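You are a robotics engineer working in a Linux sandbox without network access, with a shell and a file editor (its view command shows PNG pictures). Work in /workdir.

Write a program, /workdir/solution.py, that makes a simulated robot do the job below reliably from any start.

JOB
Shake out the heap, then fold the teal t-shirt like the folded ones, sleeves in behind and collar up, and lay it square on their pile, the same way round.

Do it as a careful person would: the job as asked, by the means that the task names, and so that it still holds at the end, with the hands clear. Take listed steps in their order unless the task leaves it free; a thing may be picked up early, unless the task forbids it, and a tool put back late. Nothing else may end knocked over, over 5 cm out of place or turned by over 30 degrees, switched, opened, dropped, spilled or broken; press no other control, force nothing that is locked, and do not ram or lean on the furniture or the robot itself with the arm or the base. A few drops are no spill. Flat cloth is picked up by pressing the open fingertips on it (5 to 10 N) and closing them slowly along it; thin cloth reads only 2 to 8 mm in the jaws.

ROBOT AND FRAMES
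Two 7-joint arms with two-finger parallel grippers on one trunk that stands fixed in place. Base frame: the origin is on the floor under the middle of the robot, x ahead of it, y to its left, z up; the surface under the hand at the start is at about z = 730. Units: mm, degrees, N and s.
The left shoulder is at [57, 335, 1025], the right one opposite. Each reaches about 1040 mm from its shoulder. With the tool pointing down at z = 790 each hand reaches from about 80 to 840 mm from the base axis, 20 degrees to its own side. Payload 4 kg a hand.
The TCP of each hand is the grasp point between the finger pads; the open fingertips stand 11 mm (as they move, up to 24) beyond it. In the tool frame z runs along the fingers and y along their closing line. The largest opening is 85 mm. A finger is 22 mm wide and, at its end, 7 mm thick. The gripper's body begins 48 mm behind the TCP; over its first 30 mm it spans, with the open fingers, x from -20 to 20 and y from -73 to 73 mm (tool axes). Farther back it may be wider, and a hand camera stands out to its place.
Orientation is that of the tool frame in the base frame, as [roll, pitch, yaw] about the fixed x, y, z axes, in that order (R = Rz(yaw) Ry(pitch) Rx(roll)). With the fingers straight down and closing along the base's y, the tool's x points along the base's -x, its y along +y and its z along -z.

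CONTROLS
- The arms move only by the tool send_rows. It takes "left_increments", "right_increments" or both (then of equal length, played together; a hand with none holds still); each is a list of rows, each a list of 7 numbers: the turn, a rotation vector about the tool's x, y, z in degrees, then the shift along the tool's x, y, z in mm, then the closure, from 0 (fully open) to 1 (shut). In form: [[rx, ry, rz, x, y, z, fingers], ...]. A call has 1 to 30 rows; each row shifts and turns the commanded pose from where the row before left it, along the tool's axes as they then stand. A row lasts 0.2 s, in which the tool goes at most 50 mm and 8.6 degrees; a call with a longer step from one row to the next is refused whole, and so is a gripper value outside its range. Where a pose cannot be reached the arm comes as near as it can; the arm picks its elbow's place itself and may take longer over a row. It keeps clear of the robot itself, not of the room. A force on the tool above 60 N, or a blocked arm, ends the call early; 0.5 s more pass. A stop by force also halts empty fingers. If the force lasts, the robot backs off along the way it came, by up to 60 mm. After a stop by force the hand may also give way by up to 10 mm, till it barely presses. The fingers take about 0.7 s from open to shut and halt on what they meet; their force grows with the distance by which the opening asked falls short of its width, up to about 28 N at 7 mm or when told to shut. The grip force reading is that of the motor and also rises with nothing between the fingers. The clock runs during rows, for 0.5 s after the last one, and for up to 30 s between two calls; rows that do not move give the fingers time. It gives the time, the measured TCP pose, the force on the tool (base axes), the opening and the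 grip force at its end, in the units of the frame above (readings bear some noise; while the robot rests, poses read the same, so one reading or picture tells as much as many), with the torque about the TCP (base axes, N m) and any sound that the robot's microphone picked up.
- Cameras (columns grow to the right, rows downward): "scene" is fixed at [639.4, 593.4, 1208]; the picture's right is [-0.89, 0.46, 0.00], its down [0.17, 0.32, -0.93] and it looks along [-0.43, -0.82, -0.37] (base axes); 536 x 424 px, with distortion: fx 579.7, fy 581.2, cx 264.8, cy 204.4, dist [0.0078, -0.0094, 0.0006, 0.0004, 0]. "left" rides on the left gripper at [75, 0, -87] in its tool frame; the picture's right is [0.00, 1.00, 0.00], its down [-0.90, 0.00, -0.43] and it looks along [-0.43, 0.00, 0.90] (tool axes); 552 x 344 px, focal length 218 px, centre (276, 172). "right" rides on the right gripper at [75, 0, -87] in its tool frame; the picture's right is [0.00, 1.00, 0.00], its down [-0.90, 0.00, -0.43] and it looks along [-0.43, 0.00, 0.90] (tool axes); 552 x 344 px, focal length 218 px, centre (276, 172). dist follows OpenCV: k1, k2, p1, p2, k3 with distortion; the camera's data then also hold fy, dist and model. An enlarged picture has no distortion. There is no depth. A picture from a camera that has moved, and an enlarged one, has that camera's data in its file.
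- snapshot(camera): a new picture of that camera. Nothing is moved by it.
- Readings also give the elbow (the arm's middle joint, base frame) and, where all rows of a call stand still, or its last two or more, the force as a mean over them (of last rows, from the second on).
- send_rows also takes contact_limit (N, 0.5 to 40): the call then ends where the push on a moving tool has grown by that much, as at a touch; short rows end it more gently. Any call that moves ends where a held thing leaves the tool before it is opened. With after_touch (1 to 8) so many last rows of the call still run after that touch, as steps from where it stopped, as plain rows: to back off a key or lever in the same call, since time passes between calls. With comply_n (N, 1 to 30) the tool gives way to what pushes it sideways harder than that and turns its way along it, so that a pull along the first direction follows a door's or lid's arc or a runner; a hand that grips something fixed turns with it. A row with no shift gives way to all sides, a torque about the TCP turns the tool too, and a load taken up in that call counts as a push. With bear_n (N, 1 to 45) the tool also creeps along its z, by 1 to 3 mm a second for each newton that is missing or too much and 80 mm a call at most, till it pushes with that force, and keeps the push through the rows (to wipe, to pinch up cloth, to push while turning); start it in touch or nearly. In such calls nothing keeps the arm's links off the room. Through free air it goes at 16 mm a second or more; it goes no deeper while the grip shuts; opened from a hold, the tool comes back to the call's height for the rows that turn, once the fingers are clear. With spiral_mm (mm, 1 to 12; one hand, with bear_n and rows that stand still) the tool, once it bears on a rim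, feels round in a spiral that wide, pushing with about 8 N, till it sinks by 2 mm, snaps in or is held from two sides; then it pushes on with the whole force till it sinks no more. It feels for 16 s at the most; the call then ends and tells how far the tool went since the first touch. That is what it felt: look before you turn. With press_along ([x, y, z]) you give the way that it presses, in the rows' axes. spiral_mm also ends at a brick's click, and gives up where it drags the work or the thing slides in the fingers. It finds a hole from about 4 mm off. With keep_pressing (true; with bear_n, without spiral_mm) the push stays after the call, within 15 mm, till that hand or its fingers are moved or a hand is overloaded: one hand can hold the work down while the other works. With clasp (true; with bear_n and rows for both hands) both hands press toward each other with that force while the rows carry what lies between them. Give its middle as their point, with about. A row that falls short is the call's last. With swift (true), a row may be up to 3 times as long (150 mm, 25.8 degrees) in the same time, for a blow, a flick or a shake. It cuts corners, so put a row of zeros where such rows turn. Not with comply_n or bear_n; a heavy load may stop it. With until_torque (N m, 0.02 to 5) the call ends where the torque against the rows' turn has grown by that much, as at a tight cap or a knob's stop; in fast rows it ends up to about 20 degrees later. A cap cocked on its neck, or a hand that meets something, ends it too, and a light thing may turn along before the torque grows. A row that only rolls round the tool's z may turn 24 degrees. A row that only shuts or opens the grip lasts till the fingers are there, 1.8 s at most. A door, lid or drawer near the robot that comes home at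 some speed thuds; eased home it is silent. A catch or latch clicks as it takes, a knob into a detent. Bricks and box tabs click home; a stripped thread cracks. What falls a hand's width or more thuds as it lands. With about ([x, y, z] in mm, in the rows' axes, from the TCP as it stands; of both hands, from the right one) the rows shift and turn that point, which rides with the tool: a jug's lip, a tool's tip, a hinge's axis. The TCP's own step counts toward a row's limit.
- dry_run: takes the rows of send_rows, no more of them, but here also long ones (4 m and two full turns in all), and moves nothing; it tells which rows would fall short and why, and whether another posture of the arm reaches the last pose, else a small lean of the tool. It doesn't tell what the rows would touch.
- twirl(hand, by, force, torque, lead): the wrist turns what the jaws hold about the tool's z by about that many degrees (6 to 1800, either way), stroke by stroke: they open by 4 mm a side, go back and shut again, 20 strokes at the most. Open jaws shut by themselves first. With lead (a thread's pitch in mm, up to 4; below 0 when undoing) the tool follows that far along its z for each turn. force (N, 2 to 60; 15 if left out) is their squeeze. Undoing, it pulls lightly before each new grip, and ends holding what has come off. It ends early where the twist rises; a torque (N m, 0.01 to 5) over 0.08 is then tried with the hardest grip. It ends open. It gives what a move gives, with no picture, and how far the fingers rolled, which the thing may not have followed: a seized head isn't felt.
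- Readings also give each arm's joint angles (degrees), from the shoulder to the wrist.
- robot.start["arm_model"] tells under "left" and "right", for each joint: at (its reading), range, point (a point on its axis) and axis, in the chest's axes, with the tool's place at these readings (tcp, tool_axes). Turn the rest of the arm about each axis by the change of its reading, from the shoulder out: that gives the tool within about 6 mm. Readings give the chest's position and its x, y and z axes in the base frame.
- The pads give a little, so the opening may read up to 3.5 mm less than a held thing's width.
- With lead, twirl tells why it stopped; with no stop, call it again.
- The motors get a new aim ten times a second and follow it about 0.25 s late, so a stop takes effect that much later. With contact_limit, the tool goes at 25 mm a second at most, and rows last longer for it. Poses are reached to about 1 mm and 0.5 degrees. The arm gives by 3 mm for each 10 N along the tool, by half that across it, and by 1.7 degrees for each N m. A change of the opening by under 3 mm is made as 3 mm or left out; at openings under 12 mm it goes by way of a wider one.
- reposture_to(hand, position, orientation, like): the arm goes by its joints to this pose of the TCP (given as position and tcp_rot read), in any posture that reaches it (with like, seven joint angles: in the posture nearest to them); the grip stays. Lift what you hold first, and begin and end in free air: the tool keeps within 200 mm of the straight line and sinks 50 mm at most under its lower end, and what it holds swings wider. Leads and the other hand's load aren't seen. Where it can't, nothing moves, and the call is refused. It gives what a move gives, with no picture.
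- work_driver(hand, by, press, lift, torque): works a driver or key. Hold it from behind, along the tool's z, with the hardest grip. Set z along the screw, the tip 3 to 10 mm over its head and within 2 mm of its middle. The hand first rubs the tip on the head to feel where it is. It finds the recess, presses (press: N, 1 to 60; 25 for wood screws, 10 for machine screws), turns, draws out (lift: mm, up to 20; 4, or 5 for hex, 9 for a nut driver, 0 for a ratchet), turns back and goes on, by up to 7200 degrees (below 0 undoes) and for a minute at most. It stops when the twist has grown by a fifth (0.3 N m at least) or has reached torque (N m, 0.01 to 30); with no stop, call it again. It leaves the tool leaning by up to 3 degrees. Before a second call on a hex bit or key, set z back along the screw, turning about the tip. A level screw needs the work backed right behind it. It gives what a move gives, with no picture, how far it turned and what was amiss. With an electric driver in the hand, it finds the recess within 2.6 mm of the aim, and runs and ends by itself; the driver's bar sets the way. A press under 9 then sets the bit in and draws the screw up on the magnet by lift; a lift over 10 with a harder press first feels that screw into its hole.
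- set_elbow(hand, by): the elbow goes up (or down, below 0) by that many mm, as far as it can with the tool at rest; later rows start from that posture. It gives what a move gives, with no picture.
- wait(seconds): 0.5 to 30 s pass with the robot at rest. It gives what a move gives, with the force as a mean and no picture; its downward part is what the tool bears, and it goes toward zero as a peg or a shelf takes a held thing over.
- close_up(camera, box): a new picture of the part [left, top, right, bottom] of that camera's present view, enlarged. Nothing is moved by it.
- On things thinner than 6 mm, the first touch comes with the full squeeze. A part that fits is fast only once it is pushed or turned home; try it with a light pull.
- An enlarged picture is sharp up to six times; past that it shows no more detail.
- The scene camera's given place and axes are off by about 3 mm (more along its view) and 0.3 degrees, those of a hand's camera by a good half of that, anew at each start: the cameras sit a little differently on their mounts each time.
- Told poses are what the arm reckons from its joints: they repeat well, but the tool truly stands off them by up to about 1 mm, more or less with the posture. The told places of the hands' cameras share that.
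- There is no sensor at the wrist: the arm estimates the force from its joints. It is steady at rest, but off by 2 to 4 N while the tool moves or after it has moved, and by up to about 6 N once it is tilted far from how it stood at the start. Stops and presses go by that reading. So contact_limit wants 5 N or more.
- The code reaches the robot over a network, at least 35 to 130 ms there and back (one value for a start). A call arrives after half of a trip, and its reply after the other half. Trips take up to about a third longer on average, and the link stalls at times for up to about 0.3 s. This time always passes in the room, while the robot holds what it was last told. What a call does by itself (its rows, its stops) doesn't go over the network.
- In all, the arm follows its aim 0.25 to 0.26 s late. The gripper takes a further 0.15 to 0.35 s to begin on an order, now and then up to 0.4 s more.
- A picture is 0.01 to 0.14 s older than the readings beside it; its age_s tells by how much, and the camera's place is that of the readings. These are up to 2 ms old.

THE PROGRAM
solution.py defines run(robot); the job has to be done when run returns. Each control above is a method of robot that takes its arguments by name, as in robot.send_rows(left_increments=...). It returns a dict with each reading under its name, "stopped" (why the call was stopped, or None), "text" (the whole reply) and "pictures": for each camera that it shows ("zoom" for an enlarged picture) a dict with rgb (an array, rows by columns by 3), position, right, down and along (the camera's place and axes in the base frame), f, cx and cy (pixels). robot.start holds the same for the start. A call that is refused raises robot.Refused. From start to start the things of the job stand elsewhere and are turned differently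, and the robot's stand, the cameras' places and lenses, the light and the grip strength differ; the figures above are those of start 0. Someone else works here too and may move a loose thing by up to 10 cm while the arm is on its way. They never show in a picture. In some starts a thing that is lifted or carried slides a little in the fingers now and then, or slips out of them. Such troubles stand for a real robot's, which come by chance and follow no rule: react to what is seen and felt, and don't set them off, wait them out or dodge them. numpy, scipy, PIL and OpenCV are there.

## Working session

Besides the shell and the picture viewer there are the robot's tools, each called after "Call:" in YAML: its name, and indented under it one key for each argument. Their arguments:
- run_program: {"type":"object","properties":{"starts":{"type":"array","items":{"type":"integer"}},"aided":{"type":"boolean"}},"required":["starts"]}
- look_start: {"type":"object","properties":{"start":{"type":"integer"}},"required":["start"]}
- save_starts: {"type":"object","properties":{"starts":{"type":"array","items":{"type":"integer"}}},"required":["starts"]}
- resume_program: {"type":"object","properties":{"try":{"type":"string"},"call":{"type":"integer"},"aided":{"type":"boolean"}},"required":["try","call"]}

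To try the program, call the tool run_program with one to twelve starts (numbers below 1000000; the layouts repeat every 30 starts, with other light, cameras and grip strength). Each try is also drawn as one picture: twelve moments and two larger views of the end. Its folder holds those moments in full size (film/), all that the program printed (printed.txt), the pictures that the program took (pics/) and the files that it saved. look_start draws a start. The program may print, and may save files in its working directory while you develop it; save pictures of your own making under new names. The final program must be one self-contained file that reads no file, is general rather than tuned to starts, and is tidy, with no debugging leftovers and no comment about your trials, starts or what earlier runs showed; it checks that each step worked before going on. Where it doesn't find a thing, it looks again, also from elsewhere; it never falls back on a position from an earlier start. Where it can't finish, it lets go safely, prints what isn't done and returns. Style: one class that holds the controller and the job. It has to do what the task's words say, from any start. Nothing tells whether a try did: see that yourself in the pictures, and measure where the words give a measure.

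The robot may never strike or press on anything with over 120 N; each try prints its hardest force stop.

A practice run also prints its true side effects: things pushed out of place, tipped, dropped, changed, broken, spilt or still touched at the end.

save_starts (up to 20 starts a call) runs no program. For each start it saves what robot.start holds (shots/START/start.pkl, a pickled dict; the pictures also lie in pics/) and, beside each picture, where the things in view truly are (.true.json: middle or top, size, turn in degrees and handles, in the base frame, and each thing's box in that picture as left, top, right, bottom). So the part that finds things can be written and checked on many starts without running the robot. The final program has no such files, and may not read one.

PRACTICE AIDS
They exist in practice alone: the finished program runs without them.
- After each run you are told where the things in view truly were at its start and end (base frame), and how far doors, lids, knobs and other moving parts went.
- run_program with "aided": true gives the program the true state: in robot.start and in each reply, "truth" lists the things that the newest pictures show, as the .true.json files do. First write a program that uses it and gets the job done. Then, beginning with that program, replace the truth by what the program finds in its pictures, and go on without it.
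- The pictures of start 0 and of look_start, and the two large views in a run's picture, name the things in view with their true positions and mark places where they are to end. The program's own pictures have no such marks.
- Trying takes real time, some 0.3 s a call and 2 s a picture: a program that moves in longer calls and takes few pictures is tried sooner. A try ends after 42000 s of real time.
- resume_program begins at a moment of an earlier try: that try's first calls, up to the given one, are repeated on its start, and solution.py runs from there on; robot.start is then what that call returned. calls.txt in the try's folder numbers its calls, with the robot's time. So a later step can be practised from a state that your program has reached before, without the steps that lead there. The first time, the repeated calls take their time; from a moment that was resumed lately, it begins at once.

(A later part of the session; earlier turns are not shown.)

View /workdir/tmp/a.png

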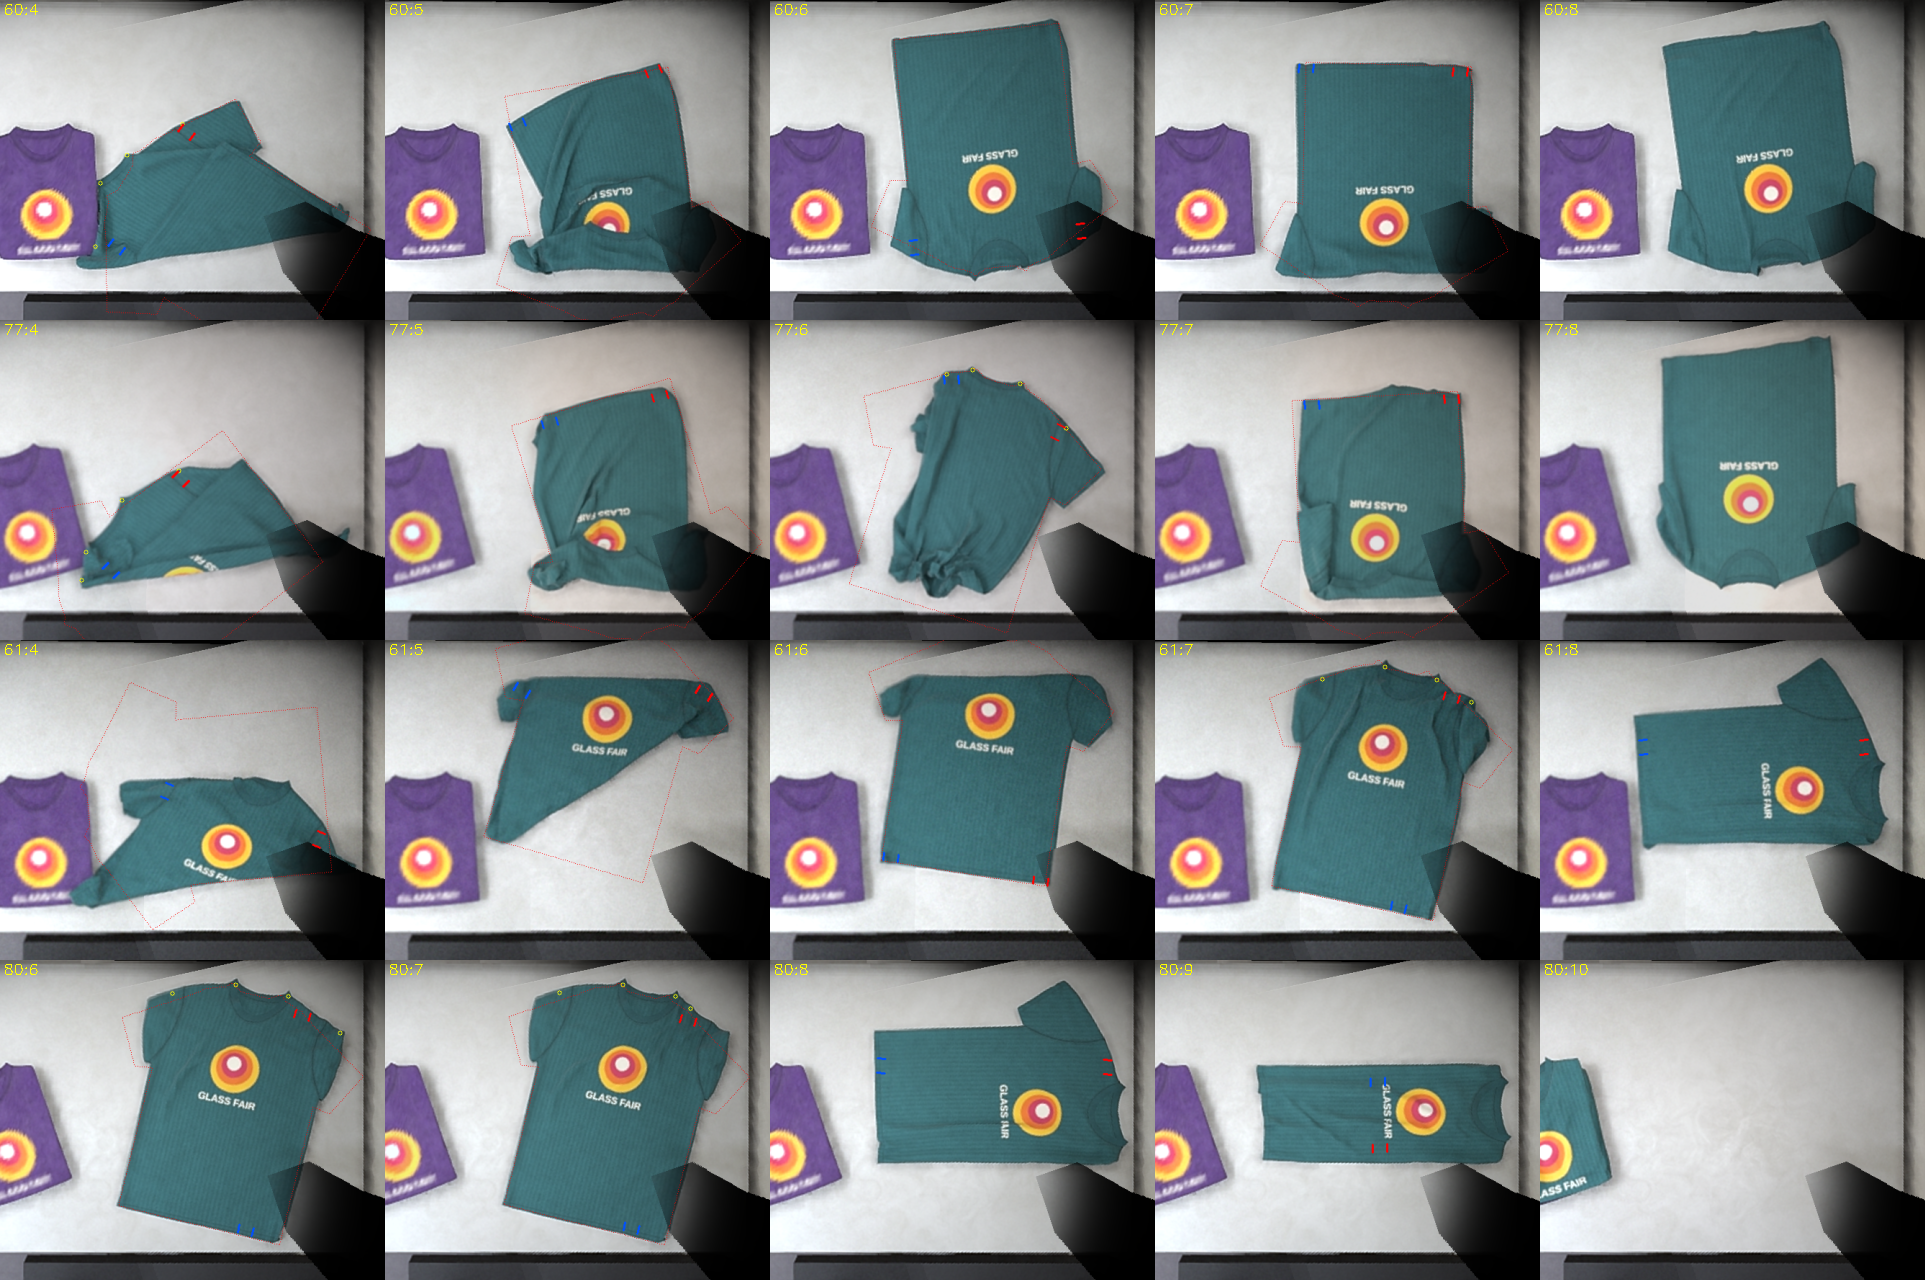

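```bash
cd /workdir; wc src/*.py; cat src/main.py | sed -n 1,420p
```

```text
  209  1183 10273 src/a_base.py
  207  1026  9364 src/dev.py
  943  6272 51216 src/main.py
    4     3    35 src/var.py
 1363  8484 70888 total
"""Shakes out a heaped t-shirt, folds it and lays it on the pile of folded ones.

Lengths are in mm and angles in degrees. A place on the table is the complex number x + iy.
A place on a shirt is counted from its middle line at the armpits: real toward the collar,
imaginary to the side. A placement (origin, axis) turns the second into the first.
A hand's pose is [x, y, z, yaw, tilt x, tilt y, opening]: the place of its fingertips, the way
its camera stands out, the way its fingers lean from straight down, and the gap between them.
"""
from contextlib import suppress

import cv2
import numpy as np
from scipy import ndimage, stats
from scipy.interpolate import PchipInterpolator, interp1d
from scipy.spatial.distance import cdist
from scipy.spatial.transform import Rotation

# The robot: its arms, the opening for a pinch, the jaws' reading on a doubled cloth and the hand cameras.
LEFT, RIGHT = HANDS = ("left", "right")
SIDE = {LEFT: 1, RIGHT: -1}
SHOULDER = {LEFT: np.array([57.0, 335.0, 1025.0]), RIGHT: np.array([57.0, -335.0, 1025.0])}
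UPPER_ARM, FOREARM, HAND, TIP = 421.0, 314.0, 334.0, 24.0
JAW, TWO_LAYERS = 40.0, 3.85
FINGERS_IN_VIEW = np.array([(0, 325), (50, 264), (108, 254), (135, 234), (174, 193), (213, 193),
                            (213, 242), (190, 298), (276, 298), (276, 344), (0, 344)])
LOOKOUTS = {LEFT: (420 + 330j, 0), RIGHT: (420 - 75j, -19)}

# The table: heights, the bounds within which a hand may pinch, and the cells of its maps.
TABLE, PILE_TOP = 730.0, 766.0
NEAREST, RIGHTMOST, REACH = 215.0, -418.0, 922.0
CELL = 2.0
GRID = (110 + CELL * np.arange(445))[:, None] + 1j * (-540 + CELL * np.arange(665))

# The shirt, open and folded.
HEM, CUFF, SLEEVE_TOP, COLLAR = -394 + 230j, 116 + 345j, 186 + 233j, 282 + 70j
HALF_OUTLINE = np.array([HEM, 230j, -7 + 279j, CUFF, 222 + 174j, 250 + 136j, 268 + 84j, COLLAR, 264 + 40j])
PRINT = 35.0
HALF_WIDTH, LENGTH = 139.0, 356.0
CREASE = COLLAR.real - LENGTH

# The folds. Swinging the doubled strip round drags its lower layers to the right; side folds that
# are a little uneven and a slanted crease make up for that. RUN_IN is the hands' way onto the pile:
# place from their last one and turn, both in the pile's axes, and height over it.
FIRST_FOLD, SECOND_FOLD, FOLD_BULGE, CREASE_SLANT = 127.0, 137.0, 4.0, 3.0
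RUN_IN = [(440 - 142j, -46, 100), (320 + 10j, 2, 72), (130 + 20j, 2, 78), (0j, 1, 18)]

# The robot's clock up to which an untidy result is done again, and at which the work ends.
LAST_REDO, LAST_STEP = 720.0, 1250.0


def toward(angle):
    return np.exp(1j * np.radians(angle))


def heading(way):
    return np.angle(way, deg=True)


def unit(way):
    return way / (np.abs(way) + 1e-9)


def dot(a, b):
    return (a * np.conj(b)).real


def flat(point):
    return complex(point[0], point[1])


def wrap(angle, period=360.0):
    return (angle + period / 2) % period - period / 2


def on_side(place, side):
    return complex(place.real, side * place.imag)


def line_of(right, left):
    return 90 + wrap(heading(left - right) - 90)


def evenly(corners, step):
    """Points at even steps round a polygon."""
    corners = np.r_[corners, corners[0]]
    walked = np.r_[0, np.cumsum(np.abs(np.diff(corners)) + 1e-6)]
    return np.interp(np.arange(step / 2, walked[-1], step), walked, corners)


def outline(low=-np.inf, high=np.inf, end=-np.inf):
    """Points and outward normals round the shirt, folded in at two sides and at the hem's end."""
    corners = np.r_[HALF_OUTLINE, HALF_OUTLINE[::-1].conj()]
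    points = evenly(np.maximum(corners.real, end) + 1j * np.clip(corners.imag, low, high), 6)
    return points, 1j * unit(np.roll(points, -1) - np.roll(points, 1))


def cell(places):
    index = (np.asarray(places) - GRID[0, 0]) / CELL
    return np.array([index.real, index.imag])


def sample(field, places):
    return ndimage.map_coordinates(field, cell(np.atleast_1d(places)), order=1, mode="nearest")


def signed_distance(mask):
    """Distance to the edge of a region, below zero inside it."""
    steps = ndimage.distance_transform_edt(~mask) - ndimage.distance_transform_edt(mask)
    return ndimage.gaussian_filter(CELL * (steps - 0.5 * np.sign(steps)), 1)


def slope(field, places):
    return unit(sum(way * (sample(field, places + 4 * way) - sample(field, places - 4 * way)) for way in (1, 1j)))


def largest(mask):
    labels, count = ndimage.label(mask)
    return labels == 1 + np.argmax(np.bincount(labels.ravel())[1:]) if count else mask


def enclosed(places):
    corners = np.round(cell(places)[::-1].T).astype(np.int32)
    return cv2.fillPoly(np.zeros(GRID.shape, np.uint8), [corners], 1) > 0


def pixels_of(picture, places, z):
    """Where points at these places and heights show in a picture."""
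    rays = np.dstack(np.broadcast_arrays(places.real, places.imag, z)) - picture["position"]
    depth = np.maximum(rays @ picture["along"], 1)
    return np.float32(np.dstack([picture[centre] - 0.5 + picture["f"] * (rays @ picture[axis]) / depth
                                 for centre, axis in (("cx", "right"), ("cy", "down"))]))


class ShirtFolder:
    """Controls both arms and does the job. Each step checks the result of the one before and gives the next."""

    def __init__(self, robot):
        self.robot = robot
        self.troubles = (RuntimeError, robot.Refused)
        self.state = robot.start
        self.aim = {hand: self.start_pose(hand) for hand in HANDS}
        self.queue = []
        self.twist = {}
        self.pictures = []
        self.shirt = self.distance = self.ink = None
        self.pile = self.placement = None
        self.collar_way = 0j
        self.lays = []
        self.mishaps = 0
        self.undone = "the heap is not shaken out"

    # ------------------------------------------------------------------ arms

    def position(self, hand):
        return self.state[hand + "_position"] + self.rotation(hand).apply([0, 0, TIP])

    def rotation(self, hand):
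        return Rotation.from_euler("xyz", self.state[hand + "_tcp_rot"], degrees=True)

    @staticmethod
    def outward(hand, place):
        return place - flat(SHOULDER[hand])

    def start_pose(self, hand):
        position = self.position(hand)
        near = heading(self.outward(hand, flat(position))) - SIDE[hand] * self.state[hand + "_joint angles"][6]
        yaw = heading(flat(self.rotation(hand).apply([1, 0, 0])))
        return np.array([*position, near + wrap(yaw - near), 0, 0, 85])

    def lean_range(self, hand, place, z):
        """The least and the greatest outward lean of the fingers with which the arm reaches a point."""
        lean = np.arange(-40.0, 130.0, 0.25)
        out = abs(self.outward(hand, place)) - HAND * np.sin(np.radians(lean))
        up = z - SHOULDER[hand][2] + HAND * np.cos(np.radians(lean))
        span = np.hypot(out, up)
        bend = np.arccos(np.clip((FOREARM ** 2 + span ** 2 - UPPER_ARM ** 2) / (2 * FOREARM * span), -1, 1))
        wrist = np.degrees(np.arctan2(up, out) - bend) - lean + 90
        excess = np.maximum.reduce([span - 718, 275 - span, 70 - out, 3 * (wrist - 105), 0 * lean])
        best = np.flatnonzero(excess <= excess.min())
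        return lean[best[0]], lean[best[-1]]

    def frame(self, hand, pose):
        out, tilt = unit(self.outward(hand, flat(pose))), flat(pose[4:6])
        tilt += out * (np.clip(dot(tilt, out), *self.lean_range(hand, flat(pose), pose[2])) - dot(tilt, out))
        return (Rotation.from_rotvec([tilt.imag, -tilt.real, 0], degrees=True)
                * Rotation.from_euler("xz", [180, pose[3]], degrees=True))

    def joints(self, hand, pose):
        """Where foot, shoulder, elbow, wrist and fingertips are when the elbow is at its highest."""
        shoulder, wrist = SHOULDER[hand], pose[:3] - self.frame(hand, pose).apply([0, 0, HAND])
        span = np.linalg.norm(wrist - shoulder)
        way = (wrist - shoulder) / span
        along = min((UPPER_ARM ** 2 + span ** 2 - FOREARM ** 2) / (2 * span), UPPER_ARM)
        up = ([0, 0, 1] - way[2] * way) / np.hypot(way[0], way[1])
        elbow = shoulder + along * way + np.sqrt(UPPER_ARM ** 2 - along ** 2) * up
        return np.array([[*shoulder[:2], TABLE], shoulder, elbow, wrist, pose[:3]])

    def go(self, poses):
        """Takes free hands to poses, each as soon as the other arm leaves it room."""
        self.send()
        waiting = [hand for hand, pose in poses.items() if np.abs(pose - self.aim[hand])[:6].max() > 1]
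        waiting.sort(key=lambda hand: -self.clearance({**self.aim, hand: poses[hand]}))
        for hand in waiting:
            try:
                self.reposture(hand, poses[hand])
            except self.robot.Refused:
                self.glide({hand: poses[hand]})
                self.send()

    def reposture(self, hand, pose):
        """Takes a free hand to a pose by its joints, with the elbow high and a little inward."""
        frame, (_, shoulder, elbow, wrist, tip) = self.frame(hand, pose), self.joints(hand, pose)
        out = unit(flat(wrist - shoulder))
        upper, fore, tool = (np.degrees(np.arctan2(dot(flat(link), out), link[2])) for link in (elbow - shoulder, wrist - elbow, tip - wrist))
        bend = wrap(fore - upper)
        like = np.array([-SIDE[hand] * heading(out), upper, 8, bend, min(bend - 50, 0), wrap(tool - fore), SIDE[hand] * (heading(out) - pose[3])])
        self.state = self.robot.reposture_to(hand=hand, position=(tip - frame.apply([0, 0, TIP])).tolist(), like=like.tolist(),
                                             orientation=frame.as_euler("xyz", degrees=True).tolist())
        self.aim = {**self.aim, hand: np.r_[pose[:6], self.aim[hand][6]]}

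    def clearance(self, poses):
        """The least distance between the middle lines of the two arms."""
        share = np.linspace(0, 1, 8)[:, None, None]
        arms = (self.joints(hand, pose) for hand, pose in poses.items())
        return cdist(*((arm[:-1] + share * np.diff(arm, axis=0)).reshape(-1, 3) for arm in arms)).min()

    def make_room(self, poses, level=False):
        """The poses with the hands leant so that the cameras and the arms are well apart.

        With level a hand leans only about the line along which its fingers close.
        """
        poses = {hand: pose.copy() for hand, pose in poses.items()}
        if len(poses) < 2:
            return poses
        gap = flat(poses[LEFT]) - flat(poses[RIGHT])
        for hand, pose in poses.items():
            if abs(gap) < 250 and SIDE[hand] * dot(toward(pose[3]), unit(gap)) < -0.5:
                pose[4:6] += 21 * np.cos(np.radians([pose[3], pose[3] - 90]))
        hand = min(poses, key=lambda hand: poses[hand][0])
        way = unit(self.outward(hand, flat(poses[hand])))
        if level:
            way = toward(poses[hand][3]) * np.sign(dot(way, toward(poses[hand][3])))
        for _ in range(9):
            if self.clearance(poses) > min(165, 0.9 * abs(gap)):
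                break
            poses[hand][4:6] += 5 * way.real, 5 * way.imag
        return poses

    def within_reach(self, hand, places):
        """Where a hand can pinch without its wrist meeting the side wall or its own foot."""
        out = np.abs(self.outward(hand, places))
        wrist = self.outward(hand, places).imag * np.maximum(280 / out, 1) + SHOULDER[hand][1]
        return (200 < out) & (out < REACH) & (np.real(places) > NEAREST) & (wrist > RIGHTMOST)

    def room_for_both(self, places):
        return self.clearance({hand: self.pose(hand, place, TABLE + 56) for hand, place in places.items()}) > 140

    def pose(self, hand, place=None, z=None, yaw=None, tilt=0j, opening=None):
        """The hand's aimed pose with the given parts changed."""
        place = flat(self.aim[hand]) if place is None else place
        given = [place.real, place.imag, z, yaw, tilt.real, tilt.imag, opening]
        return np.array([old if new is None else new for old, new in zip(self.aim[hand], given)], float)

    def pair(self, middle, line, span, z):
        """Poses of the two holding hands, the left one lying toward the heading line from the right one.

        A hand that comes near the pile stays above it.
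        """
        places = {hand: middle + SIDE[hand] * span / 2 * toward(line) for hand in HANDS}
        return self.make_room({hand: self.pose(hand, place, max(z, self.floor(place, 50) + 8), line + self.twist[hand])
                               for hand, place in places.items()})

    def held_line(self):
        left, right = flat(self.aim[LEFT]), flat(self.aim[RIGHT])
        return (left + right) / 2, line_of(right, left), abs(left - right)

    def glide(self, *stops, speed=600.0, ease=True):
        """Queues one even move through the stops, each a dict of poses by hand."""
        keys = [self.aim]
        for stop in stops:
            keys.append({**keys[-1], **stop})
        ways = {hand: interp1d(np.linspace(0, 1, len(keys)), [key[hand] for key in keys], axis=0) for hand in HANDS}
        share = np.linspace(0, 1, len(stops) * max(3, 24 // len(stops)) + 1)
        cost = np.full(len(share) - 1, 1e-4)
        for hand, way in ways.items():
            poses = way(share)
            frames = Rotation.concatenate([self.frame(hand, pose) for pose in poses])
            turns = np.degrees((frames[:-1].inv() * frames[1:]).magnitude())
            shifts = np.linalg.norm(np.diff(poses[:, :3], axis=0), axis=1)
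            cost = np.maximum.reduce([cost, turns / (20 if speed > 200 else 7), shifts / (speed * 0.2)])
        total = np.r_[0, np.cumsum(cost)]
        rows = np.ones(max(1, int(np.ceil(total[-1] + ease - 0.05))))
        rows[[0, -1]] = 0.5 if ease else 1.0
        for at in np.interp(np.cumsum(rows) / rows.sum() * total[-1], total, share):
            self.queue.append({hand: way(at) for hand, way in ways.items()})
        self.aim = keys[-1]

    def pause(self, rows):
        self.queue += [{hand: pose.copy() for hand, pose in self.aim.items()}] * rows

    def increments(self, hand, poses):
        frame, rows = self.rotation(hand), []
        position = np.array(self.state[hand + "_position"])
        for pose in poses:
            goal = self.frame(hand, pose)
            turn = (frame.inv() * goal).as_rotvec(degrees=True)
            shift = frame.inv().apply(pose[:3] - goal.apply([0, 0, TIP]) - position)
            turn *= min(1, 25 / max(np.linalg.norm(turn), 1e-9))
            shift *= min(1, 148 / max(np.linalg.norm(shift), 1e-9))
            rows.append([float(value) for value in (*turn, *shift, np.clip(1 - pose[6] / 85, 0, 1))])
            position, frame = position + frame.apply(shift), frame * Rotation.from_rotvec(turn, degrees=True)
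        return rows

    def send(self, hands=HANDS, **options):
        """Plays the queued rows. A stop that was not asked for or a lost hold raises RuntimeError."""
        while self.queue:
            batch, self.queue = self.queue[:30], self.queue[30:]
            rows = {hand + "_increments": self.increments(hand, [row[hand] for row in batch]) for hand in hands}
            steps = np.concatenate(list(rows.values()))
            if np.linalg.norm(steps[:, :3], axis=1).max() > 8.5 or np.linalg.norm(steps[:, 3:6], axis=1).max() > 49.5:
                rows["swift"] = True
            self.state = self.robot.send_rows(**rows, **options)
            if self.state["stopped"]:
                self.queue = []
                self.aim = dict(min(batch, key=lambda row: sum(np.linalg.norm(row[hand][:3] - self.position(hand)) for hand in hands)))
                self.settle()
                if "contact_limit" not in options:
                    raise RuntimeError(self.state["stopped"])
        self.check_hold()

    def settle(self):
        """Takes the places where the hands are as their aims."""
        self.aim = {hand: np.r_[self.position(hand), self.aim[hand][3:]] for hand in HANDS}

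    def check_hold(self):
        for hand in self.twist:
            if self.state[hand + "_grip_width"] < 1.0:
                raise RuntimeError(f"the {hand} hand is empty")

    # ------------------------------------------------------------------ gripping

    def level_grip(self, hand, place, yaw):
        """The nearest yaw, and the tilt, with which both fingertips reach the table at a place."""
        out = heading(self.outward(hand, place))
        lean = np.clip(0, *self.lean_range(hand, place, TABLE + 25))
        limit = max(55 - 1.5 * abs(lean), 0) if lean else 90
        off = np.clip(wrap(yaw - out, 180), -limit, limit)
        return yaw + off - wrap(yaw - out, 180), toward(out + off) * lean / np.cos(np.radians(off))

    def off_pile(self, places):
        """How far outside the pile's edges places lie, below zero on it."""
        places = (places - self.pile[0]) / self.pile[1] - CREASE - LENGTH / 2
        return np.maximum(np.abs(np.real(places)) - LENGTH / 2, np.abs(np.imag(places)) - HALF_WIDTH)

    def floor(self, place, margin=0.0):
        return PILE_TOP if self.off_pile(place) < margin else TABLE

    def grip_near(self, hand, place, yaw, radius=120, inset=10, track=None):
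        """The place nearest to the given one where both fingertips come down on the shirt, and the yaw there.

        Their middles stay inset from the edge that they close along. With track the place is sought in that direction.
        """
        yaw = self.level_grip(hand, place, yaw)[0]
        spots = GRID[self.shirt & (np.abs(GRID - place) < radius)]
        spots = spots[self.within_reach(hand, spots) & (np.abs(self.off_pile(spots) - 12) > 32)]
        for pad in np.add.outer([inset, -inset], [0.5j * JAW + 3j, -0.5j * JAW - 3j]).flat:
            spots = spots[sample(self.distance, spots + pad * toward(yaw)) < -3 * min(self.mishaps, 3)]
        if not len(spots):
            raise RuntimeError("there is no cloth to pinch")
        aside = 5 * np.abs(((spots - place) / track).imag) if track else 0
        return spots[np.argmin(np.abs(spots - place) + aside)], yaw

    def two_grips(self, right, left, turn=0.0, **options):
        """Grips near two places, closing across the line between them or turned from that, if the arms can take them."""
        line, places = line_of(right, left), {LEFT: left, RIGHT: right}
        try:
            grips = {hand: self.grip_near(hand, place, line + turn, **options) for hand, place in places.items()}
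        except RuntimeError:
            return None
        return grips if abs(line - 90) < 112 and self.room_for_both({hand: grips[hand][0] for hand in HANDS}) else None

    def choose_turns(self, stops):
        """Half turns of the hands that suit wrists and cameras at all stops, each of (place, yaw) by hand."""
        hands = list(stops[0])

        def strain(turns):
            rolls, worst = [], 0.0
            for stop in stops:
                cameras = []
                for hand, turn in zip(hands, turns):
                    place, yaw = stop[hand]
                    cameras.append(place + 75 * toward(yaw + turn))
                    rolls.append(abs(yaw + turn - heading(self.outward(hand, place))))
                    worst = max(worst, rolls[-1], -270 - cameras[-1].imag)
                if len(cameras) == 2:
                    worst = max(worst, 245 - abs(cameras[0] - cameras[1]))
            return max(worst, 130) + 0.1 * np.mean(rolls)

        return dict(zip(hands, min((180.0 * (np.array(turns) - 3) for turns in np.ndindex(*[7] * len(hands))), key=strain)))

    def pinch(self, grips, line=0.0, later=(), layered=()):
        """Presses the open fingertips on the cloth and shuts them. grips: (place, yaw) by hand.

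        later holds (middle, line, span) of the poses that the pair of hands will pass.
        The hands in layered try again, farther in, while they hold only the top layer.
        """
        stops = [grips] + [{hand: (middle + SIDE[hand] * span / 2 * toward(turned), grips[hand][1] + turned - line) for hand in grips}
                           for middle, turned, span in later]
        turns, down = self.choose_turns(stops), {}
        for hand, (place, yaw) in grips.items():
            down[hand] = self.pose(hand, place, self.floor(place) + 9, *self.level_grip(hand, place, yaw + turns[hand]), JAW)
        self.go(self.make_room({hand: np.r_[pose[:2], TABLE + 156, pose[3:]] for hand, pose in down.items()}))
        down = self.make_room(down, level=True)
        self.glide(down, speed=300)
        self.send()
        if any(np.linalg.norm(self.position(hand)[:2] - down[hand][:2]) > 12 for hand in grips):
            raise RuntimeError("the cloth is out of reach")
        self.twist.update({hand: down[hand][3] - line for hand in grips})
        lean = max(abs(flat(pose[4:6])) for pose in down.values())
        closing = [JAW] * (3 + int(lean / 15)) + [0.8 * JAW, 0.6 * JAW, 0.4 * JAW, 0, 0, 0]
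```

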